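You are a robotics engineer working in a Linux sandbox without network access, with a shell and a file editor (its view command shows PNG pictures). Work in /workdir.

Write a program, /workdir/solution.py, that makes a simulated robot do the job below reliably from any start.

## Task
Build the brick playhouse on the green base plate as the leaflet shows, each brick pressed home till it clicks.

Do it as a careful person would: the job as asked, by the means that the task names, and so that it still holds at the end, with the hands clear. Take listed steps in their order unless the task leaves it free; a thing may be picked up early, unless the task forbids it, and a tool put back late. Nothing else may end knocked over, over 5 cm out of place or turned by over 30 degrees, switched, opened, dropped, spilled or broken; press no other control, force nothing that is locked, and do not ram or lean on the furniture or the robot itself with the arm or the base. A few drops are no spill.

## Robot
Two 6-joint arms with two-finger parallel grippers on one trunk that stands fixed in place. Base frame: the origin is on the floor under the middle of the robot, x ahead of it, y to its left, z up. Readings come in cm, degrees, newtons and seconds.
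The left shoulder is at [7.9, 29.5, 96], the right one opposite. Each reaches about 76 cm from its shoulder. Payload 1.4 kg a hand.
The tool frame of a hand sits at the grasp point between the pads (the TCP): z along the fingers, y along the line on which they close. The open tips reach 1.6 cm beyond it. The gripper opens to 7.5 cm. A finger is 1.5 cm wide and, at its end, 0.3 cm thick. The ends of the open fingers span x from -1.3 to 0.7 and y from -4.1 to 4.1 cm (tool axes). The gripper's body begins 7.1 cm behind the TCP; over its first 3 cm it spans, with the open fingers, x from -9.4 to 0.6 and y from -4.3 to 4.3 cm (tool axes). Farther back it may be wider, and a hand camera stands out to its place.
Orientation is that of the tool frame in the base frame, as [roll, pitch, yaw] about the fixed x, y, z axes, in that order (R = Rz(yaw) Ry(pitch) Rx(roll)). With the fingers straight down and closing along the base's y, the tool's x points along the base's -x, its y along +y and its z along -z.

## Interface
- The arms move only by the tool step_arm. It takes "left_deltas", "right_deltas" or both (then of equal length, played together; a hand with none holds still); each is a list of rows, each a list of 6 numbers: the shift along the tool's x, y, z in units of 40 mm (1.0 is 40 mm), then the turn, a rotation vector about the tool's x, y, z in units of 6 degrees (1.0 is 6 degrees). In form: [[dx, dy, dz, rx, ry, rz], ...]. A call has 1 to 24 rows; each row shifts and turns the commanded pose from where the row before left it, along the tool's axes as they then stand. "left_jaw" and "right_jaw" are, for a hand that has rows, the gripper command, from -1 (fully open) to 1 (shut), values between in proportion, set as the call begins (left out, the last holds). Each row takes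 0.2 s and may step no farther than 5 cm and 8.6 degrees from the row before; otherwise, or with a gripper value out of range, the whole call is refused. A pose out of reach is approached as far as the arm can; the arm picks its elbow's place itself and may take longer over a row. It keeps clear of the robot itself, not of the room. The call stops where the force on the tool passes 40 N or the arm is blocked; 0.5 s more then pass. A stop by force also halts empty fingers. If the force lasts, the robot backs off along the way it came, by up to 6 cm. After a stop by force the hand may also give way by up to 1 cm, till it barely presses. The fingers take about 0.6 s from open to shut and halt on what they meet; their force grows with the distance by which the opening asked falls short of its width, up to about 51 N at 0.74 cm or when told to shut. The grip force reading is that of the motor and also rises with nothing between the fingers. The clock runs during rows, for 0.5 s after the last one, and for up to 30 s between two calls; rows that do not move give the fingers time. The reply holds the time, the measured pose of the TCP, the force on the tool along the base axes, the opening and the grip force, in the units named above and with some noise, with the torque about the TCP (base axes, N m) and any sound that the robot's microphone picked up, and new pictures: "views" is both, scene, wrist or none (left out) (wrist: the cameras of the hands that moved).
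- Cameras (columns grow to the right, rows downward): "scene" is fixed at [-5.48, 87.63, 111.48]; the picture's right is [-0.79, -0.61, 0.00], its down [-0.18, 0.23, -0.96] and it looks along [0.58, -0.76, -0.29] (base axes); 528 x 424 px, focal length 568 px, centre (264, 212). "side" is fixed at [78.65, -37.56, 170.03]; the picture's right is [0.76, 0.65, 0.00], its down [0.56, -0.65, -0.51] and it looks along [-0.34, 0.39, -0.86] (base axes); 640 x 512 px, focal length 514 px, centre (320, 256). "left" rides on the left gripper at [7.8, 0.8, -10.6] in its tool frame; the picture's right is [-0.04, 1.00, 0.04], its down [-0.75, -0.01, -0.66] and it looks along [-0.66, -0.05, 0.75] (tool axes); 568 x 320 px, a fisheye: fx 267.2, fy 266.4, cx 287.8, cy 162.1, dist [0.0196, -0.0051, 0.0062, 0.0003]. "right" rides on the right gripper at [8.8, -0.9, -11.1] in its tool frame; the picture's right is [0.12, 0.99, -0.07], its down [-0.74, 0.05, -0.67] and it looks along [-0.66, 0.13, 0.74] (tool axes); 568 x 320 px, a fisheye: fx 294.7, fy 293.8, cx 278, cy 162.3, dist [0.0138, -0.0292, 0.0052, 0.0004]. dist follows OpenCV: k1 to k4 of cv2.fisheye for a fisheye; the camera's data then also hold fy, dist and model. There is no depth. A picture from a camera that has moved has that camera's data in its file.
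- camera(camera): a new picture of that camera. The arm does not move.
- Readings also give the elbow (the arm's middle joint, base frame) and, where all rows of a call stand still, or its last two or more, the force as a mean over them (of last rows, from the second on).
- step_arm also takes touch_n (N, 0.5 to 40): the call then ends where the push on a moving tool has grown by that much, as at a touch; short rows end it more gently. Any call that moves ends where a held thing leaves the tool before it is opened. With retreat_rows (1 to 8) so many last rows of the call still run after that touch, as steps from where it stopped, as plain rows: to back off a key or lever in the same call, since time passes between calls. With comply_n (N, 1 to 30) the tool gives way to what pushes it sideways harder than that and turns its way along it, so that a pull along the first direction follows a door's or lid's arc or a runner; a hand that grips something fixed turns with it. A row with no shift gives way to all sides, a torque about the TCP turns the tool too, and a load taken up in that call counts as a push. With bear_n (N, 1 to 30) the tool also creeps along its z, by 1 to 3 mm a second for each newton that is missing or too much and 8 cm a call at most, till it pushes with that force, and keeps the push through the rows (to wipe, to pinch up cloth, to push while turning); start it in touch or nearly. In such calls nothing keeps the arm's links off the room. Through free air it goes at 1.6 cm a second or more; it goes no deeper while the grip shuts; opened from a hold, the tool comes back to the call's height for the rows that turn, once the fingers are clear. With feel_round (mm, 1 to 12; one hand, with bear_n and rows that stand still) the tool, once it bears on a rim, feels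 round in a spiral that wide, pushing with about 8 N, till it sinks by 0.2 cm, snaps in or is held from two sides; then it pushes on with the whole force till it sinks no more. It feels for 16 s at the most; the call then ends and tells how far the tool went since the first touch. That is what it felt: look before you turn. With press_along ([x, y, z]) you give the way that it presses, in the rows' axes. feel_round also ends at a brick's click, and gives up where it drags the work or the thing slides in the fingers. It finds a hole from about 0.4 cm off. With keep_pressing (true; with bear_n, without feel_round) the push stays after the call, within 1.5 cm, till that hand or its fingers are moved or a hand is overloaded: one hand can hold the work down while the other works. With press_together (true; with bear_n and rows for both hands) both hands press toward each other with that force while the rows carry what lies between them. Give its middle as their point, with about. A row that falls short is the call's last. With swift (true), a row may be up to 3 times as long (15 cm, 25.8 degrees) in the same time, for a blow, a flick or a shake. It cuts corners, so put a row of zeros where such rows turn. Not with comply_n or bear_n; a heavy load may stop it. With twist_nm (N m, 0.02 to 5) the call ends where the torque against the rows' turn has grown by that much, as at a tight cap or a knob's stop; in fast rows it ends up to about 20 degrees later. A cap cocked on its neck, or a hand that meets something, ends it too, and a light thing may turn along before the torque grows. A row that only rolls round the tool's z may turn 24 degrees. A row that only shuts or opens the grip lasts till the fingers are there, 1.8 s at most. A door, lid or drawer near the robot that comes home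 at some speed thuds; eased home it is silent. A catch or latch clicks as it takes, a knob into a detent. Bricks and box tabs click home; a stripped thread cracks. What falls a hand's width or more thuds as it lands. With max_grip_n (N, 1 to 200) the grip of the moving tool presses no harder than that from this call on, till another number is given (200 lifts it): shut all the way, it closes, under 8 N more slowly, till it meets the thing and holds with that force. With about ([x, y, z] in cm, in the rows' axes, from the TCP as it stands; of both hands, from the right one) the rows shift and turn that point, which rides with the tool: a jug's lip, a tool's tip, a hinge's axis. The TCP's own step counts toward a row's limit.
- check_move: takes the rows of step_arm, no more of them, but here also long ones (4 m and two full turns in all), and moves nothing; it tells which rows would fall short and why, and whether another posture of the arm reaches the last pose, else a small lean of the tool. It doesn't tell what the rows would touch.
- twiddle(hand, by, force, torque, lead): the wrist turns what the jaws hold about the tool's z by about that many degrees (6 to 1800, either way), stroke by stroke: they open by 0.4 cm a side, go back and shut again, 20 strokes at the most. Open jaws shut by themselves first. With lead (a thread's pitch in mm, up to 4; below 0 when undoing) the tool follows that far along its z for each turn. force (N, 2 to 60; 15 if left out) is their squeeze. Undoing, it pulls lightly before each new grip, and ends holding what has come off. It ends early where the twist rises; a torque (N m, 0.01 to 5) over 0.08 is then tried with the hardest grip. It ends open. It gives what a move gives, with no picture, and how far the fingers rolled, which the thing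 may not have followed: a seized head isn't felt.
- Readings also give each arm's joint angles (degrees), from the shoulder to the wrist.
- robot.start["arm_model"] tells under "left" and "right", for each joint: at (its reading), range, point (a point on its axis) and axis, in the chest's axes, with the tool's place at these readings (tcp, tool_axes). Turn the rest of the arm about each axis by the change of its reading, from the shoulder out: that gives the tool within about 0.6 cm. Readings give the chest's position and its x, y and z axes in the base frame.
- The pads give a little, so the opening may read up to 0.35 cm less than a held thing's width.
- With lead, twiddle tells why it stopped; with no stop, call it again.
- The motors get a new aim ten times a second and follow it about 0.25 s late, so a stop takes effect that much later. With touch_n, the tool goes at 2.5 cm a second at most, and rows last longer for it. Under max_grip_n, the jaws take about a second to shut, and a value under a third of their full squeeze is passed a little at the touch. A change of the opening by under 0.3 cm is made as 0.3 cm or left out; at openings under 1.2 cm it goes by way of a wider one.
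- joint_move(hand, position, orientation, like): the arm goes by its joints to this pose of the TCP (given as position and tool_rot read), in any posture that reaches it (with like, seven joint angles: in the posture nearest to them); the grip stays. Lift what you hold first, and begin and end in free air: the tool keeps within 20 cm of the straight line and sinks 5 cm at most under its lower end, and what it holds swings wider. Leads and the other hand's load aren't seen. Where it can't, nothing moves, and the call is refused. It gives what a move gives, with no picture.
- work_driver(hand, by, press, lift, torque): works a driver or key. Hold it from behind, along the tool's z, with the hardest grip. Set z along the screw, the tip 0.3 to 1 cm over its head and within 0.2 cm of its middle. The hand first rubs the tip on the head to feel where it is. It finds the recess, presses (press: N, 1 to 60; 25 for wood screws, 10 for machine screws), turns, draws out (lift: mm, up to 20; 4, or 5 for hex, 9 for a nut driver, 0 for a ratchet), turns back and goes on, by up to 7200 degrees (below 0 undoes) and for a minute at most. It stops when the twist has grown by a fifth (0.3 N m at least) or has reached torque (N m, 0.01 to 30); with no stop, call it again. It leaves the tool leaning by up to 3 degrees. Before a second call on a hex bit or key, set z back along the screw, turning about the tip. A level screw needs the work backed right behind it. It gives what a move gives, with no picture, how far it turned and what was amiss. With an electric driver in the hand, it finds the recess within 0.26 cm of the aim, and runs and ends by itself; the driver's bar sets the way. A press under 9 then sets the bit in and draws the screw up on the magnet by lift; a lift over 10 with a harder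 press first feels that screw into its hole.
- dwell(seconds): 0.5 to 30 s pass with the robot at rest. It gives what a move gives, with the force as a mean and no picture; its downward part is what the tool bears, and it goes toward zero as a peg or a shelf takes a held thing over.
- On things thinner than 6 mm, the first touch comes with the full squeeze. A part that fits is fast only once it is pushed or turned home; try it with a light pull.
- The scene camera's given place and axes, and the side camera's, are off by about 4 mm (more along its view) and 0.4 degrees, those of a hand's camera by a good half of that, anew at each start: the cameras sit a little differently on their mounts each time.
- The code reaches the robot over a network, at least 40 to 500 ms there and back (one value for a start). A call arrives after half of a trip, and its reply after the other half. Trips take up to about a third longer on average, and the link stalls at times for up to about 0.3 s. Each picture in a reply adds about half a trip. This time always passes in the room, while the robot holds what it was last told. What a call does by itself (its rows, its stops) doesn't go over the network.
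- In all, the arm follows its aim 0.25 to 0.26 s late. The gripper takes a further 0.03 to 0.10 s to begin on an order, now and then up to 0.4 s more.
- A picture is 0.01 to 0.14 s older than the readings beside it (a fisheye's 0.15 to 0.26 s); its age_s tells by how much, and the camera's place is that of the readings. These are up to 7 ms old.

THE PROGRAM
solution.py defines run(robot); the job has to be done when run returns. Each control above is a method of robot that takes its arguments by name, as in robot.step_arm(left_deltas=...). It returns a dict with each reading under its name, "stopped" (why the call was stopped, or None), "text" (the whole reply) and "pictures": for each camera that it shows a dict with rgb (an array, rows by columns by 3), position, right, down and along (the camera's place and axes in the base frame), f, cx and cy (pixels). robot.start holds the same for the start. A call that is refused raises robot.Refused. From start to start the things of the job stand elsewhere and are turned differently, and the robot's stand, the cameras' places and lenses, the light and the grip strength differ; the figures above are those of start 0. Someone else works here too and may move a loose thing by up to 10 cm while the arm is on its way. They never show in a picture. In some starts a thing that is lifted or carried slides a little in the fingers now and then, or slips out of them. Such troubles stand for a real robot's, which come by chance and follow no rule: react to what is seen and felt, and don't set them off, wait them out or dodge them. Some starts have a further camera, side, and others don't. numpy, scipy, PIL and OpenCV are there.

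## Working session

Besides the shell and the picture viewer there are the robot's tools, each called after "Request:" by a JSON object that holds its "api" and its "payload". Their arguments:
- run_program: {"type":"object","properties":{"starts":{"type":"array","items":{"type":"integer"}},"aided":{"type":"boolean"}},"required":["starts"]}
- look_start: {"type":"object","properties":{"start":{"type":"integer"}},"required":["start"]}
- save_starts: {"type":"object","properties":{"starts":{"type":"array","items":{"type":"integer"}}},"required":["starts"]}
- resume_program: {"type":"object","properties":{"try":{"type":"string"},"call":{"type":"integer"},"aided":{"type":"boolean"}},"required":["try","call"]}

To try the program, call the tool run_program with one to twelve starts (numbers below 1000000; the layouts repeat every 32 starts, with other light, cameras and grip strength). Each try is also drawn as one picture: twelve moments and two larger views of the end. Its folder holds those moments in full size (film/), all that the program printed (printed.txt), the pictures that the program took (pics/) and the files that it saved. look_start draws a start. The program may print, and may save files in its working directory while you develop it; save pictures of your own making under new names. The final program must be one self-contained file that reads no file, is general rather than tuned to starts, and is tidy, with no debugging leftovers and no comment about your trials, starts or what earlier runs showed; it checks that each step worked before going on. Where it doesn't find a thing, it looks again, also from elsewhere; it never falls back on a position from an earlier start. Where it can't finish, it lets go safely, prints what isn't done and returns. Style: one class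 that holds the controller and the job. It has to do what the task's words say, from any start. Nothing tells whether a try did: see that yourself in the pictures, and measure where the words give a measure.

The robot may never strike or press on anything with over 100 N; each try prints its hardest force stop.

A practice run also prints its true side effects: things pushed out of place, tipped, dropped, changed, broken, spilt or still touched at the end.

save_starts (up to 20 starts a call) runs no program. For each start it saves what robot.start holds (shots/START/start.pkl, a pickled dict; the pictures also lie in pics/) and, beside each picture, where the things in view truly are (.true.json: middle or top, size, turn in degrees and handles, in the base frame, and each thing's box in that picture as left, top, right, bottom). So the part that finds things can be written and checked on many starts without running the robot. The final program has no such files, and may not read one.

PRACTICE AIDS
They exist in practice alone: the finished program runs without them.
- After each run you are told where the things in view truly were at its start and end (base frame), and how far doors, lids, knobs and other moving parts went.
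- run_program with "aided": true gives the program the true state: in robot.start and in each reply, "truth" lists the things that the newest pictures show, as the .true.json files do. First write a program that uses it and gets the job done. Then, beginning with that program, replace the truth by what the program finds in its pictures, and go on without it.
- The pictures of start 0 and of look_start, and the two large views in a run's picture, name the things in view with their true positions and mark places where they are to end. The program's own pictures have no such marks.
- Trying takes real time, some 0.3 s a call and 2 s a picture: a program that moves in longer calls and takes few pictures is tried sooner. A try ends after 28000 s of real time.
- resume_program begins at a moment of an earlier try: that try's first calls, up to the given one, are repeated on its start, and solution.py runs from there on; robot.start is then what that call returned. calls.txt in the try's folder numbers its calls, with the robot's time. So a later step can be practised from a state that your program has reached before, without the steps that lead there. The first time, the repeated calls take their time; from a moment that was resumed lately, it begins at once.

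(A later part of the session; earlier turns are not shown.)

```bash
cd /workdir; cat dev/wrap.py; cat sm; cat lg; cat dev/cl
```

```text
"""dev wrapper: logs every picture and call"""
import sys,pickle,time,os,traceback,copy
import numpy as np, cv2
cv2.setNumThreads(1)
np.set_printoptions(precision=2, suppress=True, linewidth=190)
def slim(parts): return [dict({k:v for k,v in vars(p).items() if k!='kind'},kind=p.kind.name) for p in parts]
T0=time.time(); MAXT=9
def make(sol):
    class Dev(sol.Builder):
        n=0; pics=0
        def play(s,hand,aims,**k):
            r=super().play(hand,aims,**k)
            with open('calls.pkl','ab') as f: pickle.dump(dict(n=s.robot.n,hand=hand,aim=s.aim[hand],aims=np.array(aims),reading=s.reading(hand),ok=r,k=k,reply={a:b for a,b in s.reply.items() if a not in('pictures','truth')}),f)
            if s.reply.get('heard'): s.P('     heard',s.reply['heard'])
            if not r: print('   !! stopped',s.reply['stopped'],sol.re.findall('.*out of reach.*',s.reply['text']) if not s.reply['stopped'] else '')
            return r
        def camera_reading(s,h): return super().camera_reading(h) if h in s.reply.get('pictures',{}) else np.eye(4)
        def state(s): return dict(errors=s.errors,plate=s.plate,mat=s.mat,built=len(s.built+s.unpressed),loose=slim(s.loose),held=s.held and slim([s.held])[0],mount=s.mount,palette=s.palette,aim=s.aim,parked=s.parked)
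        def picture(s,hand,*a):
            st=copy.deepcopy(s.state())
            v=super().picture(hand,*a)
            with open('views.pkl','ab') as f: pickle.dump(dict(i=s.pics,call=s.robot.n,hand=hand,reply=s.reply,before=st,plate=s.plate,errors=s.errors,studs=v.plate_studs),f)
            v.i=s.pics; s.pics+=1
            return v
        def P(s,*a): print('[%d|%d]'%(s.robot.n,s.pics),*a,flush=True)
        def tr(s,kind,p):
            from dbg import NAMES
            T=[t for t in s.reply.get('truth',[]) if NAMES[t['name']].name==kind.name and np.linalg.norm(np.array(t['centre'])-p)<3]
            return T[0] if T else None
        def pick_up(s,part,onward):
            s.P('pick',part.kind.name,sol.middle_of(part),'lean %d sc %.2f'%(sol.lean(part.pose),part.score)); super().pick_up(part,onward)
        def lower(s,hand,part,goal):
            super().lower(hand,part,goal); s.P('  grip',hand,'sc %.2f slant %d'%(part.score,180-sol.lean(goal)),'miss',(s.tool(hand)-goal)[:3,3],{k:round(float(v),2) for k,v in s.longer.items()})
        def leave_on_studs(s):
            n=s.robot.n; super().leave_on_studs()
            if s.robot.n-n>3: s.P('  WEDGED',s.robot.n-n)
        def check_grip(s,view):
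            p=s.held.pose; super().check_grip(view); d=sol.step_of(sol.inv(sol.shift(p[:3,3]))@s.held.pose@sol.inv(p)@sol.shift(p[:3,3]))
            s.P('  held sc %.2f'%s.held.score,d,'gap',s.gap(s.held.hand))
        def sight_seat(s,sp,**k):
            g=super().sight_seat(sp,**k); h=s.held.hand; T=s.tool(h); ax=sol.unit(T[:3,1]*(1,1,0))
            s.P('  seat',g.miss,'aside',np.array([np.cross(ax,-sol.Z),ax])@g.aside,'rot',sol.step_of(sol.inv(g.goal)@T)[3:].round(1),'Fz',s.reply[h+'_wrist_force'][2]); return g
        def put_down(s,stop): s.P('  put down',stop.pose[:3,3],'lean %d tip %d'%(sol.lean(stop.pose),sol.norm(sol.step_of(stop.tip)[3:]))); super().put_down(stop)
        def approach(s,place,w): s.save(); return super().approach(place,w)
        def land(s,*a): r=super().land(*a); s.P('  engaged',r,s.sounds,'slant %d'%(180-sol.lean(s.tool(s.held.hand)))); return r
        def off_seat(s,*a): r=super().off_seat(*a); s.P('  off %.2f'%r[1],r[0] and (r[0].pose-a[0].pose@a[0].plate@a[1].pose)[:3,3],s.attempt.hand,'slant %d'%(180-sol.lean(s.attempt.pose))); return r
        def press_home(s,place):
            r=super().press_home(place)
            if r: s.P('  HOME',s.sounds,s.presses)
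            return r
        def persist(s,name,step,*a):
            s.P('===',len(s.built),a[0].kind.name if a else name,'t',s.reply['time'],'cpu %d'%time.process_time(),'min %.1f'%((time.time()-T0)/60)); s.troubles=0
            s.save()
            try: super().persist(name,step,*a)
            except LookupError: traceback.print_exc(file=open('tb.txt','w')); raise
        def recover(s):
            s.troubles+=1
            if s.troubles>MAXT or os.path.exists('/workdir/dev/STOP'): raise KeyboardInterrupt
            super().recover()
        def choose_site(s):
            p=super().choose_site(); s.P('site',s.plate[:2,3],'%d ->'%sol.heading(s.plate[:3,0]),p[:2,3],'%d'%sol.heading(p[:3,0]),s.site_costs(np.array([s.plate,s.plate@sol.turn(sol.Z,180),p])),s.slides_to(p[None])[1].sum()); return p
        def slide_plate(s,way): super().slide_plate(way); s.P('slid',s.plate[:2,3],'%d'%sol.heading(s.plate[:3,0]))
        def dump(s): return {k:v for k,v in vars(s).items() if k not in('robot','reply','yaws','loose','built','held','keep_free','unpressed')}|dict(loose=slim(s.loose),built=len(s.built),held=s.held and slim([s.held])[0])
        def save(s): pickle.dump(s.dump(),open('state%d.pkl'%s.robot.n,'wb'))
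        def restore(s,f):
            d=pickle.load(open(f,'rb')); BY={k.name:k for k in sol.KINDS}; vars(s).update(d)
            for p in s.palette.values(): p.yellow=getattr(p,'yellow',.07)
            s.loose=[sol.Record(**dict(p,kind=BY[p['kind']])) for p in d['loose']]; s.built=sol.HOUSE[:d['built']]; s.held=d.get('held') and sol.Record(**dict(d['held'],kind=BY[d['held']['kind']])); s.robot.n=int(f.split('state')[-1][:-4])
        def survey(s):
            super().survey(); import collections
            c=collections.Counter(p.kind.name for p in s.loose); c.subtract(s.needed())
            s.P('survey',{k:v for k,v in c.items() if v},np.sort([p.score for p in s.loose])[:4],'mat',s.mat.half); pickle.dump(s.state(),open('state.pkl','wb')); return True
    return Dev
class Count:
    def __init__(s,robot): s.r=robot; s.n=0; s.start=robot.start; s.Refused=robot.Refused
    def __getattr__(s,name):
        def f(**k):
            s.n+=1; return getattr(s.r,name)(**k)
        return f
def main(sol,robot,job=None):
    out=sys.stdout; sys.stdout=open('log.txt','w',buffering=1)
    b=make(sol)(Count(robot))
    try:
        if robot.start['time']>0:
            line=min((l.split() for l in open('/workdir/dev/resume.txt')),key=lambda l:sum(np.linalg.norm(pickle.load(open(l[0],'rb'))['aim'][h][:3,3]-robot.start[h+'_position']) for h in sol.SIDE))+[99]; b.restore(line[0])
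        if job: job(b)
        elif robot.start['time']>0:
            if not b.built and b.site is None: b.persist('step 1',b.set_plate)
            for place in sol.HOUSE[len(b.built):len(b.built)+int(line[1])]: b.persist('step',b.next_brick,place); b.built.append(b.unpressed.pop())
            b.withdraw()
        else: b.build()
    except BaseException: traceback.print_exc(file=open('tb.txt','w')); print('EXC',repr(sys.exc_info()[1]))
    b.P('END built',len(b.built),'t',b.reply['time'],'cpu %d'%time.process_time(),'MB',__import__('resource').getrusage(0).ru_maxrss//1000)
    sys.stdout=out; print('built',len(b.built))
#!/usr/bin/env python3
"""sm runglob: one line per seat"""
import sys,glob,re
for d in sorted(glob.glob(f'/workdir/runs/{sys.argv[1]}')):
    try: T=open(d+'/log.txt').read()
    except OSError: continue
    print('##',d.split('/')[-1],*re.findall(r'survey (\{.*\})',T)); out=[]
    for blk in re.split(r'(?m)^(?=\[\d+\|\d+\] ===)',T)[1:]:
        m=re.match(r'\[(\d+)\|(\d+)\] === (\d+)',blk); s=''; tr=[]
        for l in blk.split('\n'):
            for k,c in (('] pick','p'),('put down','D'),('seat [','.'),('engaged','E'),('heard click','c'),('heard pop','!'),('slid','S'),('stopped','#'),('thud','T'),('WEDGED','W')):
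                if k in l: s+=c
            if 'trying again' in l or 'EXC' in l or 'letting go' in l or 'Giving' in l: s+='?'; tr.append(l.split(': ',1)[-1].replace('; trying again','').replace('the ','')[:75])
            if 'HOME' in l and int(l.split()[-1])>0: s+='h%s'%l.split()[-1]
        if len(sys.argv)>2 or tr or s.count('.')>9 or s.count('p')>2 or re.search('h[3-9]|T|#|W',s): out.append(f'{m[3]}@{m[1]}:{s}'+(' <'+'|'.join(dict.fromkeys(tr))[:260]+'>' if tr else ''))
    print('  '.join(out)); print(T.strip().split('\n')[-1])
#!/bin/sh
# lg run [grep -v pattern]
grep -v -E "${2:-held sc}" /workdir/runs/$1*/log.txt -h | cut -c1-260 | tr -s ' ' | sed 's/\([^0-9]\)0\./\1./g; s/stopped in row//; s/; the commanded pose is now the measured one/;=M/'
#!/usr/bin/env python3
"""cl run from to: calls"""
from dbg import *
for c in load(sys.argv[1],'calls'):
    if int(sys.argv[2])<=c['n']<=int(sys.argv[3]):
        h=c['hand']; r=c['reply']; a=c['aims'][-1] if len(c['aims']) else c['aim']
        print(c['n'],h[0],len(c['aims']),c['reading'][:3,3].round(1),'lag',(a-c['reading'])[:3,3].round(1),'sl %d'%(180-lean(a)),'gap',r[h+'_finger_gap'],'F',np.round(r[h+'_wrist_force']),'slack %.0f'%slack(h,c['aims'] if len(c['aims']) else a).min(),{k:round(v,2) for k,v in c['k'].items() if k=='gap' and v is not None} or '',r.get('heard') or '',(r['stopped'] or re.findall('.*out of reach.*',r['text'])) if not c['ok'] else '')
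```

```bash
cd /workdir; cp dev/sol.py /workdir/sol_033.py; cat dev/src/q_job.py
```

```text
    # ------------------------------------------------------------ the job

    def fetch(self, place):
        """Picks up the brick that is best for a seat, or else moves something that is in the way."""
        parts = self.find(place.kind)
        on_plate = [part for part in parts if part_clearance(self.house()[:1], middle_of(part) * (1, 1, 0)
                                                             + self.plate[2, 3] * Z) < 0.5]
        parts = on_plate or parts
        outlooks = [self.outlook(place, self.plate, part) for part in parts]
        costs = [self.best_grip(part, outlook.onward).cost for part, outlook in zip(parts, outlooks)]
        part, outlook = parts[np.argmin(costs)], outlooks[np.argmin(costs)]
        if min(costs) < DEAD_END:
            return self.pick_up(part, outlook.onward)
        if self.look_closer(part):
            return None
        point = middle_of(part) if outlook.from_stop.min() < DEAD_END else (self.plate @ place.pose)[:3, 3]
        for other in sorted(self.loose, key=lambda other: part_clearance([other], point, 20)):
            if other is not part and other.score > 0.65 and norm(middle_of(other) - point) < 14:
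                if self.best_grip(other).cost < DEAD_END:
                    self.keep_free = [Record(kind=PLATE, pose=shift(*point[:2], self.plate[2, 3]))]
                    return self.move_aside(other, self.plate)
        raise RuntimeError(f'there is no way to bring the {place.kind.name} to its seat')

    def set_on(self, place):
        """Sets the held brick on its seat and lets go, or else puts it down for a better grip."""
        held, self.keep_free = self.held, []
        cost, way_round = self.seat_costs(held.hand, place, self.plate, self.held_grip(), held.width)
        if not held.square or cost[0] > REGRIP + 1:
            stop = self.best_stop(place, self.plate)
            if not held.square or cost[0] > min(stop.cost + 1, DEAD_END):
                self.put_down(stop)
                return
        over_seat, landed = self.approach(place, way_round[0]), True
        try:
            landed = self.land(*over_seat)
        except RuntimeError as trouble:
            print(f'step {place.step}: {trouble}; letting go, as the studs may hold the brick')
        if not landed:
            raise RuntimeError(f'the {place.kind.name} does not go onto its studs')
        self.leave_on_studs()
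        self.unpressed = [place]

    def next_brick(self, place):
        """Takes the next step in filling a seat. Tells whether its brick is home."""
        if self.unpressed:
            return self.press_home(place)
        if not self.held:
            self.fetch(place)
        elif self.held.kind is place.kind:
            self.set_on(place)
        else:
            self.put_by(self.plate)
        return False

    def persist(self, name, step, *arguments):
        """Repeats a step till it tells that it is done, and puts things right where it goes wrong."""
        self.failed, self.cramped, troubled = [], [], False
        for _ in range(40):
            try:
                if troubled:
                    self.recover()
                troubled = False
                if step(*arguments):
                    return
            except (RuntimeError, self.robot.Refused) as trouble:
                print(f'{name}: {trouble}; trying again')
                troubled = True
        raise LookupError(f'{name} could not be done')

    def recover(self):
        """Notes where a step went wrong, draws the hand back, and makes sure of what it holds and of the plate."""
        hand, attempt, self.attempt, self.site = self.working, self.attempt, None, None
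        self.failed += [attempt] * bool(attempt)
        if self.held and self.gap(hand) < self.held.width - 0.9:
            self.held = None
            self.miss(self.tool(hand)[:3, 3])
        if attempt and self.clearance(apply(self.tool(hand), hand_points(round(self.gap(hand)), 2))).min() < 1:
            self.rise(hand, 3)
        if self.plate_lost:
            self.find_plate()

    def withdraw(self):
        """Takes the next step in getting both hands empty and clear of the work. Tells whether they are."""
        if self.held:
            self.put_by(self.plate)
        for hand in sorted(SIDE, key=lambda hand: hand != self.working):
            self.park(hand)
        return True

    def build(self):
        try:
            self.persist('making room', self.withdraw)
            self.persist('looking round', self.survey)
            self.persist('step 1', self.set_plate)
            for place in HOUSE:
                self.persist(f'step {place.step}', self.next_brick, place)
                self.built.append(self.unpressed.pop())
            print('The playhouse is built.')
        except LookupError as trouble:
            left = ', '.join(f'{place.kind.name} (step {place.step})' for place in HOUSE[len(self.built):])
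            print(f'Giving up, as {trouble}. Not pressed home: {left}.')
        try:
            self.persist('getting the hands clear', self.withdraw)
        except LookupError as trouble:
            print(f'Stopping here, as {trouble}.')


def run(robot):
    Builder(robot).build()
```

```bash
cd /workdir; ./lg 033_start282 | tail -14; ./lg 033_start291 | tail -16 | head -8; ./lg 033_start263 | tail -52 | head -32; ./lg 033_start273 | tail -24
```

```text
[239|81] grip right sc .79 slant 1 miss [.01 .04 .06] {'left': .14, 'right': -.14}
[245|83] seat [-.05 .04 1.68] aside [-.18 .07] rot [ .2 .7 -.3] Fz -.1
[249|84] seat [-.09 .1 .41] aside [-.14 .1 ] rot [-.2 -.1 -.5] Fz 5.4
[250|85] seat [.02 .02 .3 ] aside [-.01 -.02] rot [-. -.4 .1] Fz 3.7
[251|85] heard click
[251|85] engaged True ['click'] slant 0
[255|86] HOME ['click'] 0
[255|86] === 8 yellow 1x6 brick t 571.3 cpu 55 min 21.9
[255|86] pick yellow 1x6 brick [ 20.17 -13.4 75.47] lean 0 sc .74
step 5: there is no way to grip the yellow 1x6 brick; trying again
 !! stopped None ["right hand out of reach, approached as far as the arm can: row 16 (row 16: the arm would meet the robot's body; short by .7 cm and 4.0 degrees)"]
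Giving up, as no yellow 1x6 brick is to be found. Not pressed home: yellow 1x6 brick (step 5), white window (step 5), white window (step 5), white 3x6 plate (step 6), yellow 2x3 brick (step 7), orange slope (step 7), orange slope (step 7), orange slope (step 8
[341|117] === 8 getting the hands clear t 796.2 cpu 76 min 26.3
[342|117] END built 8 t 799.5 cpu 76 MB 493
[210|66] off .02 [-.08 -.01 .12] right slant 0
[214|66] heard click
[216|67] HOME ['click', 'pop', 'click', 'pop', 'click'] 1
[216|67] === 6 red round brick t 564.6 cpu 44 min 19.9
step 4: there is no way to bring the red round brick to its seat; trying again
step 4: there is no way to bring the red round brick to its seat; trying again
step 4: there is no way to bring the red round brick to its seat; trying again
step 4: there is no way to bring the red round brick to its seat; trying again
[243|72] engaged True [] slant 1
[250|72] WEDGED 7
[251|73] off .15 [.01 .01 .3 ] right slant 4
[254|73] heard click
[256|74] HOME ['click'] 1
[256|74] === 4 blue 1x2 brick t 542.7 cpu 40 min 19.9
[256|74] pick blue 1x2 brick [ 48.16 -32.12 76.38] lean 0 sc .82
[262|75] grip right sc .84 slant 0 miss [ .03 -.06 . ] {'right': -.17, 'left': -.17}
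[268|77] seat [ .21 -.41 2.74] aside [ .26 -.14] rot [-.2 -.1 .4] Fz 1.3
[271|78] seat [-.01 .07 .16] aside [ .04 -.01] rot [-.1 .5 -.2] Fz 3.9
[273|78] engaged True ['click'] slant 0
[277|79] HOME ['click'] 0
[277|79] === 5 blue 1x2 brick t 590.6 cpu 43 min 21.7
[277|79] pick blue 1x2 brick [44.71 30.05 76.65] lean 0 sc .87
[283|80] grip left sc .86 slant 0 miss [-.19 -.07 -.05] {'right': -.17, 'left': -.17}
[286|81] put down [38.81 8.93 75.95] lean 0 tip 0
[293|82] pick blue 1x2 brick [38.81 8.93 76.91] lean 0 sc .80
[303|83] grip right sc .77 slant 11 miss [ .1 -.05 .04] {'right': -.17, 'left': -.17}
[308|85] seat [-1.09 .32 1.98] aside [-.64 1.09] rot [-.7 -.9 .3] Fz -.5
[311|86] seat [-.59 .32 1.59] aside [-.59 .58] rot [-. -.1 -.2] Fz .2
 !! stopped None ["right hand out of reach, approached as far as the arm can: row 1 (row 1: the arm can't take that pose from this posture; short by .4 cm and .0 degrees)"]
[319|87] seat [-.12 -.26 .95] aside [.04 .17] rot [ .1 .2 -.1] Fz -1.8
 !! stopped None ["right hand out of reach, approached as far as the arm can: row 4 (row 4: the arm can't take that pose from this posture; short by .8 cm and .0 degrees)"]
[320|88] seat [2.89 1.02 4.31] aside [-.95 -2.95] rot [ 6.2 -3.1 -1.2] Fz -3.9
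[320|88] engaged False [] slant 7
step 3: the blue 1x2 brick does not go onto its studs; trying again
 !! stopped None ['right hand out of reach, approached as far as the arm can: row 1 (row 1: joint 3, 4 at its end (1 is at the shoulder); short by 1.4 cm and 3.0 degrees)']
step 3: the right arm was stopped: out of reach; trying again
 !! stopped None ['right hand out of reach, approached as far as the arm can: row 1 (row 1: joint 3, 4 at its end (1 is at the shoulder); short by .6 cm and .0 degrees)']
step 3: the right arm was stopped: out of reach; trying again
 !! stopped None ['right hand out of reach, approached as far as the arm can: row 1 (row 1: joint 3, 4 at its end (1 is at the shoulder); short by .6 cm and .0 degrees)']
step 3: the right arm was stopped: out of reach; trying again
[175|44] === 2 yellow 2x3 brick t 416.4 cpu 25 min 12.4
[175|44] pick yellow 2x3 brick [ 49.26 -31.11 76.18] lean 17 sc .88
[181|45] grip right sc .86 slant 13 miss [-.07 .06 .04] {'left': -.34}
[184|46] put down [49.89 -1.21 75.78] lean 0 tip 0
[190|47] pick yellow 2x3 brick [49.89 -1.21 76.74] lean 0 sc .80
[200|49] grip left sc .93 slant 11 miss [ .02 -.04 -.08] {'left': -.34}
[206|51] seat [-.1 -.47 4.39] aside [.36 .13] rot [-.1 -.6 .5] Fz .2
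[209|52] seat [-.01 .04 .27] aside [-.02 .01] rot [-.3 .7 .2] Fz 4.2
[211|53] seat [ . .04 -.09] aside [.12 .01] rot [-.2 -.2 -.2] Fz 2.3
[211|53] engaged True ['click', 'pop'] slant 11
[215|54] off .02 [ .02 .01 -.04] left slant 0
[221|55] off .03 [ .03 .01 -.04] left slant 0
[227|56] off .03 [ .03 .02 -.05] left slant 0
[233|57] off .02 [ .02 .01 -.02] left slant 0
[239|58] off .03 [ .02 .02 -.04] left slant 0
[245|59] off .03 [ .03 .02 -.04] left slant 0
step 2: the yellow 2x3 brick has not clicked; trying again
[245|59] pick yellow 2x3 brick [54.97 11.59 77.4 ] lean 0 sc .92
[256|60] grip left sc .92 slant 11 miss [-.16 .05 -.15] {'left': -.34}
step 2: the base plate is not where it was; trying again
Giving up, as the base plate is not to be seen. Not pressed home: yellow 2x3 brick (step 2), grey tile (step 3), blue 1x2 brick (step 3), blue 1x2 brick (step 3), red round brick (step 4), yellow 1x6 brick (step 4), yellow 1x6 brick (step 5), white window (ste
[294|72] === 2 getting the hands clear t 734.5 cpu 40 min 25.2
[294|72] put down [45.77 34.55 75.8 ] lean 0 tip 0
[304|73] END built 2 t 765.4 cpu 41 MB 322
```

```bash
cd /workdir; cat dev/src/o_build.py; cd dev; ./cl 033_start273 205 262
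```

```text
    # ------------------------------------------------------------ pressing a brick home

    def sight_seat(self, seat, loaded=True):
        """From one picture of both the held part and the house: the tool's goal, and how far the part is from it."""
        view = self.picture(self.held.hand, loaded)
        self.check_grip(view)
        tool = self.tool(view.hand)
        goal = self.sight_house(view) @ seat.pose @ inv(self.held.pose) @ inv(view.tool) @ tool
        miss, ray = ((tool - goal) @ self.held.pose)[:3, 3], (view.pose - view.tool @ self.held.pose)[:3, 3]
        # A picture tells least along its rays; the height of what the part rests on makes up for that.
        level = seat.wall - 0.06 if 0 < seat.wall < miss[2] + 0.18 else LEAD_IN
        slides = np.clip(miss[2] - np.linspace(level, min(miss[2], level), 6), -0.7, 0.25)
        asides = (miss - np.outer(slides, ray / ray[2])) * (1, 1, 0)
        return Record(goal=goal, miss=miss, aside=asides[0], least=norm(asides).min(), twist=step_of(tool @ inv(goal))[3:])

    def sight_house(self, view):
        """The plate's pose in a picture that has to show it."""
        if not view.plate_studs:
            self.plate_lost = True
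            raise RuntimeError('the base plate is not where it was')
        return view.pose @ view.plate

    def approach(self, place, way_round):
        """Brings the held brick over its seat, a little away from the bricks beside that."""
        hand, seat = self.held.hand, Record(pose=place.pose @ way_round)
        if place.kind is SLOPE:
            seat.pose = seat.pose @ turn(Y, -0.4)       # the low end first, as no fingertip can press there
        beside = [other for other in self.built if other.pose[2, 3] == place.pose[2, 3] and (
            np.abs(other.pose - place.pose)[:2, 3] < (other.kind.size + place.kind.size)[:2] / 2 + 0.1).all()]
        seat.away = sum(np.sign((place.pose - other.pose)[0, 3]) for other in beside) * self.plate[:3, 0]
        seat.wall = max([other.kind.size[2] for other in beside], default=0)
        self.attempt = Record(hand=hand, pose=self.plate @ seat.pose @ inv(self.held.pose))
        self.travel(hand, shift(0.3 * seat.away + (seat.wall + 2.2) * Z) @ self.attempt.pose)
        for _ in range(3):
            seen = self.sight_seat(seat, loaded=False)
            if norm(seen.miss[:2]) > 2.5 or norm(seen.twist) > 15:
                raise RuntimeError(f'the {place.kind.name} is not over its seat')
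            self.settle(hand, shift(0.3 * seat.away + (seat.wall + 1) * Z) @ seen.goal, 0.12, 0.3)
            if norm(seen.miss[:2] - 0.3 * seat.away[:2]) < 0.8 and norm(seen.twist) < 3:
                break
        return seat, seen

    def land(self, seat, seen):
        """Sets the held brick on its studs, by sight and in small hops. Tells whether it has come down on them.

        Each hop aims where the studs are most likely to catch it, given the places where they did not.
        """
        self.touches, self.sounds, self.presses = self.touches + 1, [], 0
        # A part that cannot be pressed in the hand first lands beside its studs, to show later that it has sunk.
        beside = 0.25 * self.plate[:3, 0] if self.held_low() and not seat.wall else -0.04 * seat.away * (seat.wall > 1)
        rest = self.leading(self.held.hand, shift(beside + 0.2 * Z) @ seen.goal)
        offsets = grid(*[np.linspace(-0.24, 0.24, 25)] * 2, [0])
        hope, scatter = np.exp(-norm(offsets) / 0.03), np.exp(-0.5 * (norm(offsets - offsets[:, None]) / 0.05) ** 2)
        heights, stuck, stops, lift = [], 0, 0, []
        for hop in range(30):
            way = [up(1.1) @ rest] * (hop > 0) + [up(0.4) @ rest, rest]
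            if seat.wall and seen.miss[2] > max(seat.wall - 0.4, 0.46):
                way[:-2] = [shift(0.3 * seat.away + z * Z) @ rest for z in (seat.wall + 0.9, max(seat.wall - 1, 0.3))]
            stops += not self.touch_down(lift + way)
            seen, last = self.sight_seat(seat), seen
            height, near = seen.miss[2], seen.least < 0.3 and seen.miss[2] < 0.6
            dragged = norm((seen.goal - last.goal)[:2, 3]) > 0.17
            stuck = stuck + 1 + dragged if hop and near and norm(seen.aside - last.aside) < 0.025 else 0
            top = np.median(heights or [height])
            caught = seen.least < 0.1 + 0.04 * stuck + 0.08 * (hop > 2 and height < top - 0.06)
            if self.held_low():
                caught = seen.least < 0.06 + 0.04 * stuck and (stuck > 1 or height < top - 0.045)
            if self.sounds[-1:] == ['click'] or near and caught and self.press_in_hand(seat, seen, stuck):
                return True
            if stops > 1 or hop > 6 and top > 0.62:
                break
            heights.append(height)
            hope *= 1 - 0.8 * np.exp(-0.5 * (norm(offsets - seen.aside) / 0.03) ** 2)
            error, pivot = seen.aside - offsets[(scatter @ hope).argmax()], (rest @ self.held.pose)[:3, 3]
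            step = -(0.6 if hop else 0.85) * error - 0.03 * seat.away * (seat.wall > 1)
            lift, rest = [up(1.1) @ rest], shift(pivot + step) @ turn(-0.6 * seen.twist) @ shift(-pivot) @ rest
        return stuck > 0

    def touch_down(self, way):
        """Leads the held part down through poses, then rubs it lightly on what it meets."""
        hand, point = self.held.hand, self.held.pose[:3, 3]
        readings = reading_for(hand, np.array(way), self.errors[hand])
        forces = np.vstack([-1.0 * Z, ring(0.8, -1.5, 6), -3.5 * Z])
        return self.play(hand, [*readings, *(pushing_aim(hand, readings[-1], point, force) for force in forces)],
                         stride=0.8, pause=1, views='wrist')

    def press_in_hand(self, seat, seen, stuck):
        """Presses down the held brick, which the studs seem to have caught. Tells whether it may be let go."""
        hand, point = self.held.hand, self.held.pose[:3, 3]
        if self.held_low():
            # Pressed home, it would leave the fingertips jammed between itself and the next studs.
            return self.push(hand, up(LEAD_IN) @ seen.goal, point, -5 * Z, stride=0.6)
        forces = np.outer([min(21 + 3 * stuck, 29)] * 6 + [3], -Z)
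        self.push(hand, seen.goal, point, forces, stride=0.9, pause=1, views='wrist')
        return self.sounds[-1:] == ['click'] or stuck > 1 or self.sight_seat(seat).miss[2] < seen.miss[2] - 0.1

    def held_low(self):
        return apply(self.held_grip()[0], FINGER_RIM)[:, 2].min() < STUD_HEIGHT + 0.1 or self.held.kind.size[2] == FLAT

    def leave_on_studs(self):
        """Lets go of a brick on the house.

        Fingertips that open against the studs beside it would take the plate along, so they rise with no grip on either.
        """
        hand, width = self.held.hand, self.held.width
        self.play(hand, [up(0.1) @ self.reading(hand)], stride=1)
        gaps = [gap for gap in width + np.array([1.6, 1.1])
                if part_clearance(self.house(), apply(self.tool(hand), hand_points(round(gap, 1)))).min() > 0.2]
        gap = max(gaps, default=width + (0.2 if self.held_low() else 0.7))
        for tries, slack_gap in enumerate(width + np.array([0.035, 0, 0.07, -0.03, 0.1] * 2)):
            self.play(hand, [], gap=gap, pause=2)
            if self.gap(hand) > gap - (0.09 if gap < width + 0.3 else 0.15):
                self.held = None
                return self.rise(hand, 4.5)
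            self.play(hand, [], gap=0, pause=1)
            self.play(hand, [], gap=slack_gap, pause=2)
            if not tries:
                self.rise(hand, 0.8)
            gap = width + 0.5
        raise LookupError('the fingertips are caught between the studs')

    def clicked(self):
        """Whether the last brick is home: one that has popped off as often as it clicked is pressed once more."""
        return self.sounds[-1:] == ['click'] and (self.presses or self.sounds.count('click') > self.sounds.count('pop'))

    def best_press(self, point):
        """The best way to set the shut fingertips on a point of the house: hand, pose and the tip's point."""
        yaws, pitches = grid(range(0, 360, 90), range(-30, 31, 5)).T
        axes, options = self.plate @ turn(Z, yaws) @ FINGERS_DOWN @ turn(Y, pitches), []
        for hand in SIDE:
            tips = np.outer(np.clip(-axes[:, 2, 0] / 0.1, -1, 1), 0.55 * X) + (TIP + self.longer.get(hand, 0)) * Z
            poses = shift(point - apply(axes, tips[:, None])[:, 0]) @ axes
            near = (poses[:, :3, 1] @ self.tool(hand)[:3, 1] > 0.9) & (norm((poses - self.tool(hand))[:, :3, 3]) < 8)
            costs = self.costs(hand, up(1) @ poses) + self.costs(hand, up(3) @ poses) + np.abs(pitches) / 12
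            costs += yaws % 180 / 90 + 2 * ~near
            best = costs.argmin()
            options.append(Record(hand=hand, pose=poses[best], tip=tips[best], near=near[best], cost=costs[best]))
        return min(options, key=lambda option: option.cost)

    def off_seat(self, view, place):
        """The last brick as a picture shows it, and how far it is from its seat across the line of sight."""
        plate = view.pose @ view.plate
        others = standing(plate, self.built)[1:]
        evidence = evidence_for(view, self.palette[view.hand], place.kind, others)
        part = fitted(view, place.kind, plate @ place.pose, np.eye(4), (0.3, 0.3, 0.3, 3, 3, 3), evidence, others)
        if not part or part.score < 0.4:
            return None, np.inf
        part.level, part.detail = True, 0
        return part, norm(np.cross((part.pose - plate @ place.pose)[:3, 3], unit((view.pose - part.pose)[:3, 3])))

    def press_home(self, place):
        """Takes the next step in pressing a brick that has been let go on its studs. Tells whether it is home.

        It is pressed with the shut fingertips, which leaves it free to sit level, and harder each time.
        """
        kind, view = place.kind, self.picture(self.working)
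        if self.clicked():
            return True
        seat = view.pose @ view.plate @ place.pose
        along = (0, 0, 0.25, -0.25, 0, 0)[self.presses] * kind.size[0] * (kind is not SLOPE)
        press = self.attempt = self.best_press((seat @ shift(along, 0, kind.hull.corners[:, 2].max()))[:3, 3])
        hand = press.hand
        if not press.near:
            self.travel(hand, up(3) @ press.pose, FULL_GAP)
            return False
        part, off = self.off_seat(view, place)
        if self.presses == 5 or off > (0.55 if self.presses < 2 else 0.33):
            self.sight_house(view)
            self.unpressed, self.loose = [], self.loose + [part] * bool(part)
            self.miss(seat[:3, 3])
            raise RuntimeError(f'the {kind.name} has not clicked')
        studs = min(kind.size[:2].prod() / PITCH ** 2, 10)
        force = min((11 + 1.9 * studs) * 1.3 ** max(self.presses - self.sounds.count('pop'), 0), 39)
        self.follow(hand, [up(2) @ press.pose], gap=0, pause=1)
        self.settle(hand, up(1.2) @ press.pose, 0.15, 0.5)
        self.touches, self.presses = self.touches + 1, self.presses + 1
        self.push(hand, self.leading(hand, press.pose), press.tip, np.outer((0, -2, -force, -force, -force, 0), Z), stride=1)
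        self.follow(hand, [up(3) @ press.pose], stride=1.5)
        self.play(hand, [], gap=FULL_GAP, pause=3, views='wrist')
        return False
205 l 34 [55.  11.3 82.9] lag [ 0.1  0.  -0.3] sl 12 gap 4.67 F [-1.  0.  0.] slack 8   
206 l 0 [55.  11.3 82.9] lag [ 0.1  0.  -0.3] sl 12 gap 4.67 F [-1. -1.  0.] slack 8   
207 l 1 [55.2 11.2 81.6] lag [-0.   0.2 -0.2] sl 12 gap 4.67 F [-0.  0.  1.] slack 8   
208 l 1 [55.2 11.4 81.5] lag [-0.   0.2 -0.3] sl 12 gap 4.67 F [-0. -0.  0.] slack 8   
209 l 12 [55.1 11.9 78.7] lag [-0.9  0.7 -1.8] sl 10 gap 4.67 F [2. 0. 4.] slack 8   
211 l 7 [55.  11.7 78.3] lag [-0.6  0.6 -1.3] sl 10 gap 4.67 F [-3.  2.  2.] slack 8   
212 l 1 [55.1 11.8 78.5] lag [-0.  -0.  -0.1] sl 11 gap 4.67 F [10. -1. -2.] slack 8   
213 l 0 [55.  11.7 78.4] lag [ 0. -0.  0.] sl 11 gap 5.47 F [-0.  0.  0.] slack 8 {'gap': np.float64(5.5)}  
214 l 1 [54.8 11.8 82.5] lag [ 0.2 -0.   0.4] sl 11 gap 5.47 F [ 0. -0. -1.] slack 9   
215 l 0 [54.8 11.8 82.4] lag [ 0.2 -0.1  0.5] sl 11 gap 5.47 F [-0. -0. -1.] slack 9   
216 l 1 [55.1 11.5 82.4] lag [ 0.  -0.  -0.4] sl 0 gap 0.0 F [-3. -0.  0.] slack 5 {'gap': 0}  
217 l 1 [55.2 11.4 81.5] lag [-0.1  0.  -0.5] sl 0 gap 0.0 F [-0. -0.  1.] slack 5   
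219 l 6 [55.2 11.6 80.2] lag [-0.1 -0.1 -0.7] sl 1 gap 0.0 F [ 8. -2.  1.] slack 5   
220 l 1 [55.  11.7 82.8] lag [ 0.2 -0.2  0.2] sl 0 gap 0.0 F [10. -3. -1.] slack 5   
221 l 0 [54.9 11.5 82.7] lag [ 0.2 -0.1  0.3] sl 0 gap 7.5 F [ 3. -0.  1.] slack 5 {'gap': 7.5}  
222 l 1 [54.9 11.5 82.3] lag [ 0.1 -0.1 -0.3] sl 0 gap 0.0 F [-2.  0. -1.] slack 5 {'gap': 0}  
223 l 1 [55.2 11.4 81.5] lag [-0.  -0.  -0.4] sl 0 gap 0.0 F [-3.  2.  0.] slack 5   
225 l 6 [55.  11.3 80.1] lag [ 0.   0.1 -0.5] sl 1 gap 0.0 F [-9.  3.  0.] slack 5   
226 l 1 [54.9 11.5 82.6] lag [ 0.2 -0.1  0.4] sl 0 gap 0.0 F [-0.  0. -1.] slack 5   
227 l 0 [55.  11.4 83.2] lag [ 0.1 -0.  -0.1] sl 0 gap 7.48 F [-2.  0. -0.] slack 5 {'gap': 7.5}  
228 l 1 [55.2 10.8 82.4] lag [-0.1 -0.2 -0.4] sl 0 gap 0.0 F [ 9. -3. -0.] slack 4 {'gap': 0}  
229 l 1 [55.  10.6 81.6] lag [ 0.1 -0.1 -0.5] sl 1 gap 0.0 F [-5.  2. -1.] slack 4   
231 l 6 [55.2 10.4 80.2] lag [-0.1  0.  -0.7] sl 0 gap 0.0 F [-2.  1.  1.] slack 4   
232 l 1 [55.1 10.6 83. ] lag [0.  0.  0.1] sl 0 gap 0.0 F [-9.  4. -0.] slack 4   
233 l 0 [55.1 10.6 82.9] lag [ 0.  -0.   0.1] sl 0 gap 7.48 F [ 1. -0.  1.] slack 4 {'gap': 7.5}  
234 l 1 [55.  12.  81.9] lag [-0.1  0.2  0.1] sl 0 gap 0.0 F [-0. -0. -0.] slack 6 {'gap': 0}  
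235 l 1 [55.  12.2 81.4] lag [-0.   0.1  0. ] sl 0 gap 0.0 F [ 4. -1.  1.] slack 6   
237 l 6 [55.  12.2 80.3] lag [-0.   0.1 -0.2] sl 0 gap 0.0 F [-0.  0. -1.] slack 6   
238 l 1 [54.9 12.  83. ] lag [0.1 0.2 0.1] sl 0 gap 0.0 F [ 1.  1. -1.] slack 6   
239 l 0 [55.  12.  83.2] lag [-0.1  0.2 -0.2] sl 0 gap 7.48 F [ 0.  1. -0.] slack 6 {'gap': 7.5}  
240 l 1 [55.  11.4 82.2] lag [-0.  -0.  -0.2] sl 0 gap 0.0 F [-4.  1.  0.] slack 5 {'gap': 0}  
241 l 1 [55.  11.3 81.3] lag [ 0.   0.1 -0.1] sl 0 gap 0.0 F [1. 0. 1.] slack 5   
243 l 6 [54.9 11.3 80.2] lag [ 0.1  0.1 -0.2] sl 0 gap 0.0 F [-8.  3. -0.] slack 5   
244 l 1 [55.  11.3 82.9] lag [-0.   0.1  0.1] sl 0 gap 0.0 F [-3.  1. -0.] slack 5   
245 l 0 [55.  11.2 83. ] lag [0.  0.1 0. ] sl 0 gap 7.48 F [-0. -0.  0.] slack 5 {'gap': 7.5}  
246 l 5 [55.  11.5 82.6] lag [-0.   0.2  0. ] sl 11 gap 5.48 F [ 2. -1.  1.] slack 6 {'gap': np.float64(5.5)}  
247 l 0 [55.  11.5 82.7] lag [ 0.   0.2 -0. ] sl 11 gap 5.48 F [ 4. -1. -1.] slack 9   
248 l 2 [55.2 11.6 81.3] lag [-0.1  0.2 -0.3] sl 11 gap 5.48 F [-2. -0.  0.] slack 9 {'gap': np.float64(5.5)}  
249 l 1 [55.  11.8 80.6] lag [-0.   0.2  0.1] sl 12 gap 5.48 F [10. -3. -2.] slack 9   
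250 l 1 [54.9 12.  80.8] lag [0.2 0.1 0.3] sl 12 gap 5.48 F [-0.  0. -0.] slack 9   
251 l 1 [55.3 12.  81.4] lag [-0.  -0.  -0.2] sl 12 gap 5.48 F [-9.  1.  0.] slack 9   
252 l 1 [55.3 11.8 81.2] lag [-0.2  0.  -0.4] sl 12 gap 5.48 F [1. 0. 0.] slack 9   
253 l 1 [55.2 11.8 81.2] lag [-0.3  0.1 -0.5] sl 12 gap 5.48 F [ 1. -1.  1.] slack 8   
254 l 1 [55.  11.8 80.8] lag [-0.2  0.1 -0.3] sl 11 gap 5.48 F [-7.  2.  0.] slack 8   
255 l 1 [55.2 11.9 78.7] lag [-0.3  0.1 -0.5] sl 11 gap 5.48 F [ 4. -2.  0.] slack 9   
256 l 1 [55.  11.9 78.3] lag [-0.1  0.1 -0.3] sl 11 gap 5.48 F [1. 0. 0.] slack 9   
257 l 0 [54.9 11.9 78.4] lag [-0.1  0.1 -0.3] sl 11 gap 4.68 F [ 3. -1.  1.] slack 9 {'gap': 0}  
258 l 1 [54.7 11.9 81. ] lag [0.2 0.  0.4] sl 11 gap 4.68 F [-5.  0. -1.] slack 9   
259 l 0 [54.8 11.9 81. ] lag [ 0.1 -0.   0.4] sl 11 gap 4.68 F [-0.  0. -1.] slack 9   
260 l 2 [55.  11.6 82.5] lag [0.1 0.  0.1] sl 11 gap 4.68 F [-2.  1. -2.] slack 8   
261 l 0 [55.  11.6 82.5] lag [0.1 0.  0. ] sl 11 gap 4.68 F [-1.  1. -1.] slack 8   
262 l 12 [30.2 11.6 98. ] lag [-0.2  0.2 -0.1] sl 0 gap 4.68 F [ 3. -2.  1.] slack 6   
```

```bash
cd /workdir; cat dev/src/k_moves.py; sed -n '208,216p' runs/033_start273/calls.txt | cut -c1-300
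```

```text
# ---------------------------------------------------------------- the controller and the job

PARKED = {hand: shift(24, 50 * side, 101) @ turn(Z, 45 * side) @ FINGERS_DOWN for hand, side in SIDE.items()}
STILL = [0.0] * 6
SURE = 0.72                                      # the score above which a brick is taken as found


class Builder:
    """Finds the bricks with the hands' cameras and presses them onto the plate in the leaflet's order.

    A step that went wrong raises RuntimeError; whoever can try it another way catches that.
    """

    def __init__(self, robot):
        self.robot, self.reply, self.sounds = robot, robot.start, []
        self.aim = {hand: self.reading(hand) for hand in SIDE}
        self.mount = {hand: inv(self.reading(hand)) @ self.camera_reading(hand) for hand in SIDE}
        self.errors = {hand: np.zeros(len(ERROR_SPREAD)) for hand in SIDE}
        self.sightings, self.palette, self.parked = [], {}, set()
        self.plate = self.mat = self.held = None
        self.built, self.unpressed, self.loose, self.doubts = [], [], [], []
        self.area = self.searched = None
        self.yaws = itertools.cycle((0, 50, -50, 20, 85, -85, -20))
        self.longer, self.keep_free, self.touches = {}, [], 0
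        self.site, self.plate_lost, self.working = None, False, None
        self.attempt, self.failed, self.cramped, self.presses = None, [], [], 0

    # ------------------------------------------------------------ readings

    def reading(self, hand):
        pose = shift(self.reply[hand + '_position'])
        pose[:3, :3] = Rotation.from_euler('xyz', self.reply[hand + '_tool_rot'], degrees=True).as_matrix()
        return pose

    def camera_reading(self, hand):
        lens = self.reply['pictures'][hand]
        pose = shift(lens['position'])
        pose[:3, :3] = Rotation.from_matrix(np.transpose([lens['right'], lens['down'], lens['along']])).as_matrix()
        return pose

    def tool(self, hand):
        return true_pose(hand, self.reading(hand), self.errors[hand])

    def gap(self, hand):
        return self.reply[hand + '_finger_gap']

    def open_gap(self, hand):
        return None if self.held and self.held.hand == hand else FULL_GAP

    def house(self):
        return [] if self.plate is None else standing(self.plate, self.built + self.unpressed)

    def carried(self):
        held = self.held
        return [Record(kind=held.kind, pose=self.tool(held.hand) @ held.pose)] if held else []

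    # ------------------------------------------------------------ moving

    def play(self, hand, aims, stride=4.0, gap=None, pause=0, **options):
        """Leads the commanded pose through the aims. Tells whether the arm went all the way."""
        rows = rows_through([self.aim[hand], *aims], stride) + [STILL] * pause
        if gap is not None:
            options[hand + '_jaw'] = float(np.clip(1 - 2 * gap / FULL_GAP, -1, 1))
        self.parked.discard(hand)
        for first in range(0, len(rows), 24):
            self.reply = self.robot.step_arm(**{hand + '_deltas': rows[first:first + 24]}, **options)
            self.sounds += re.findall('click|pop', str(self.reply.get('heard')))
            if self.reply['stopped'] or 'out of reach' in self.reply['text']:
                self.aim[hand] = self.reading(hand)
                return False
        self.aim[hand] = aims[-1] if len(aims) else self.aim[hand]
        return True

    def follow(self, hand, poses, **options):
        """Moves the tool through true poses; it may end a little short of the last."""
        aims = ahead_of_trunk(reading_for(hand, np.array(poses), self.errors[hand]), options.get('gap') or self.gap(hand))
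        if not self.play(hand, aims, **options):
            if self.reply['stopped'] or norm((self.tool(hand) - poses[-1])[:3, 3]) > 1.5:
                raise RuntimeError(f'the {hand} arm was stopped: {self.reply["stopped"] or "out of reach"}')

    def settle(self, hand, goal, aside=0.06, upward=0.15):
        """Corrects the aim, against the joints' friction and sag, till the tool is at the goal."""
        wanted = reading_for(hand, goal, self.errors[hand])
        for _ in range(7):
            miss = (wanted - self.reading(hand))[:3] @ (0, 0, TIP, 1)
            if norm(miss[:2]) < aside and abs(miss[2]) < upward:
                break
            joints = joints_for(hand, np.array([self.aim[hand], wanted, self.reading(hand)]))
            aim = tool_pose(hand, joints[0] + 0.85 * (joints[1] - joints[2]))
            if norm((aim - wanted)[:3, 3]) > 2 or not self.play(hand, [aim], stride=0.3):
                break

    def push(self, hand, poses, point, forces, **options):
        """Has the tool, held at about each true pose, push with each force in turn at a point of its own."""
        readings = reading_for(hand, poses, self.errors[hand]).reshape(-1, 4, 4)
        return self.play(hand, [pushing_aim(hand, reading, point, force)
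                                for reading in readings for force in np.atleast_2d(forces)], **options)

    def clearance(self, points):
        return np.minimum(room_clearance(self.mat, points), part_clearance(self.house() + self.loose, points))

    def travel(self, hand, goal, gap=None):
        """Goes to a pose by the shortest way that keeps the hand and its load well clear of things."""
        if goal is not PARKED[hand]:
            self.park(OTHER[hand])
            self.working = hand
        points = hand_points(round(max(gap or 0, self.gap(hand))), 2)
        if self.held and self.held.hand == hand:
            points = np.vstack([points, apply(self.held.pose, self.held.kind.edges[::3, 0])])
        best = None
        for path in routes(hand, self.reading(hand), reading_for(hand, goal, self.errors[hand])):
            room = np.full(len(path), 3.0)
            if self.mat:
                room = self.clearance(apply(true_pose(hand, path, self.errors[hand]), points)).min(axis=1)
            cost = (norm(np.diff(path[:, :3, 3], axis=0)).sum() + 10 * (np.maximum(2.5 - room, 0) ** 2).sum()
                    + 1000 * max(min(room[0], room[-1], 1.2) - room.min(), 0))
            if best is None or cost < best.cost:
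                best = Record(cost=cost, path=path, room=room)
            if room.min() > 2.5:
                break
        if best.room.min() < min(best.room[0], best.room[-1], 0.5) - 0.3:
            raise RuntimeError(f'there is no clear way for the {hand} arm')
        self.follow(hand, true_pose(hand, best.path[1:], self.errors[hand]), gap=gap)

    def park(self, hand):
        if hand not in self.parked:
            self.travel(hand, PARKED[hand])
            self.parked.add(hand)
208 493.0 s step_arm
209 497.1 s step_arm
210 503.2 s step_arm
211 505.2 s step_arm
212 507.0 s step_arm
213 508.3 s step_arm
214 510.1 s step_arm
215 511.2 s step_arm
216 513.2 s step_arm
```

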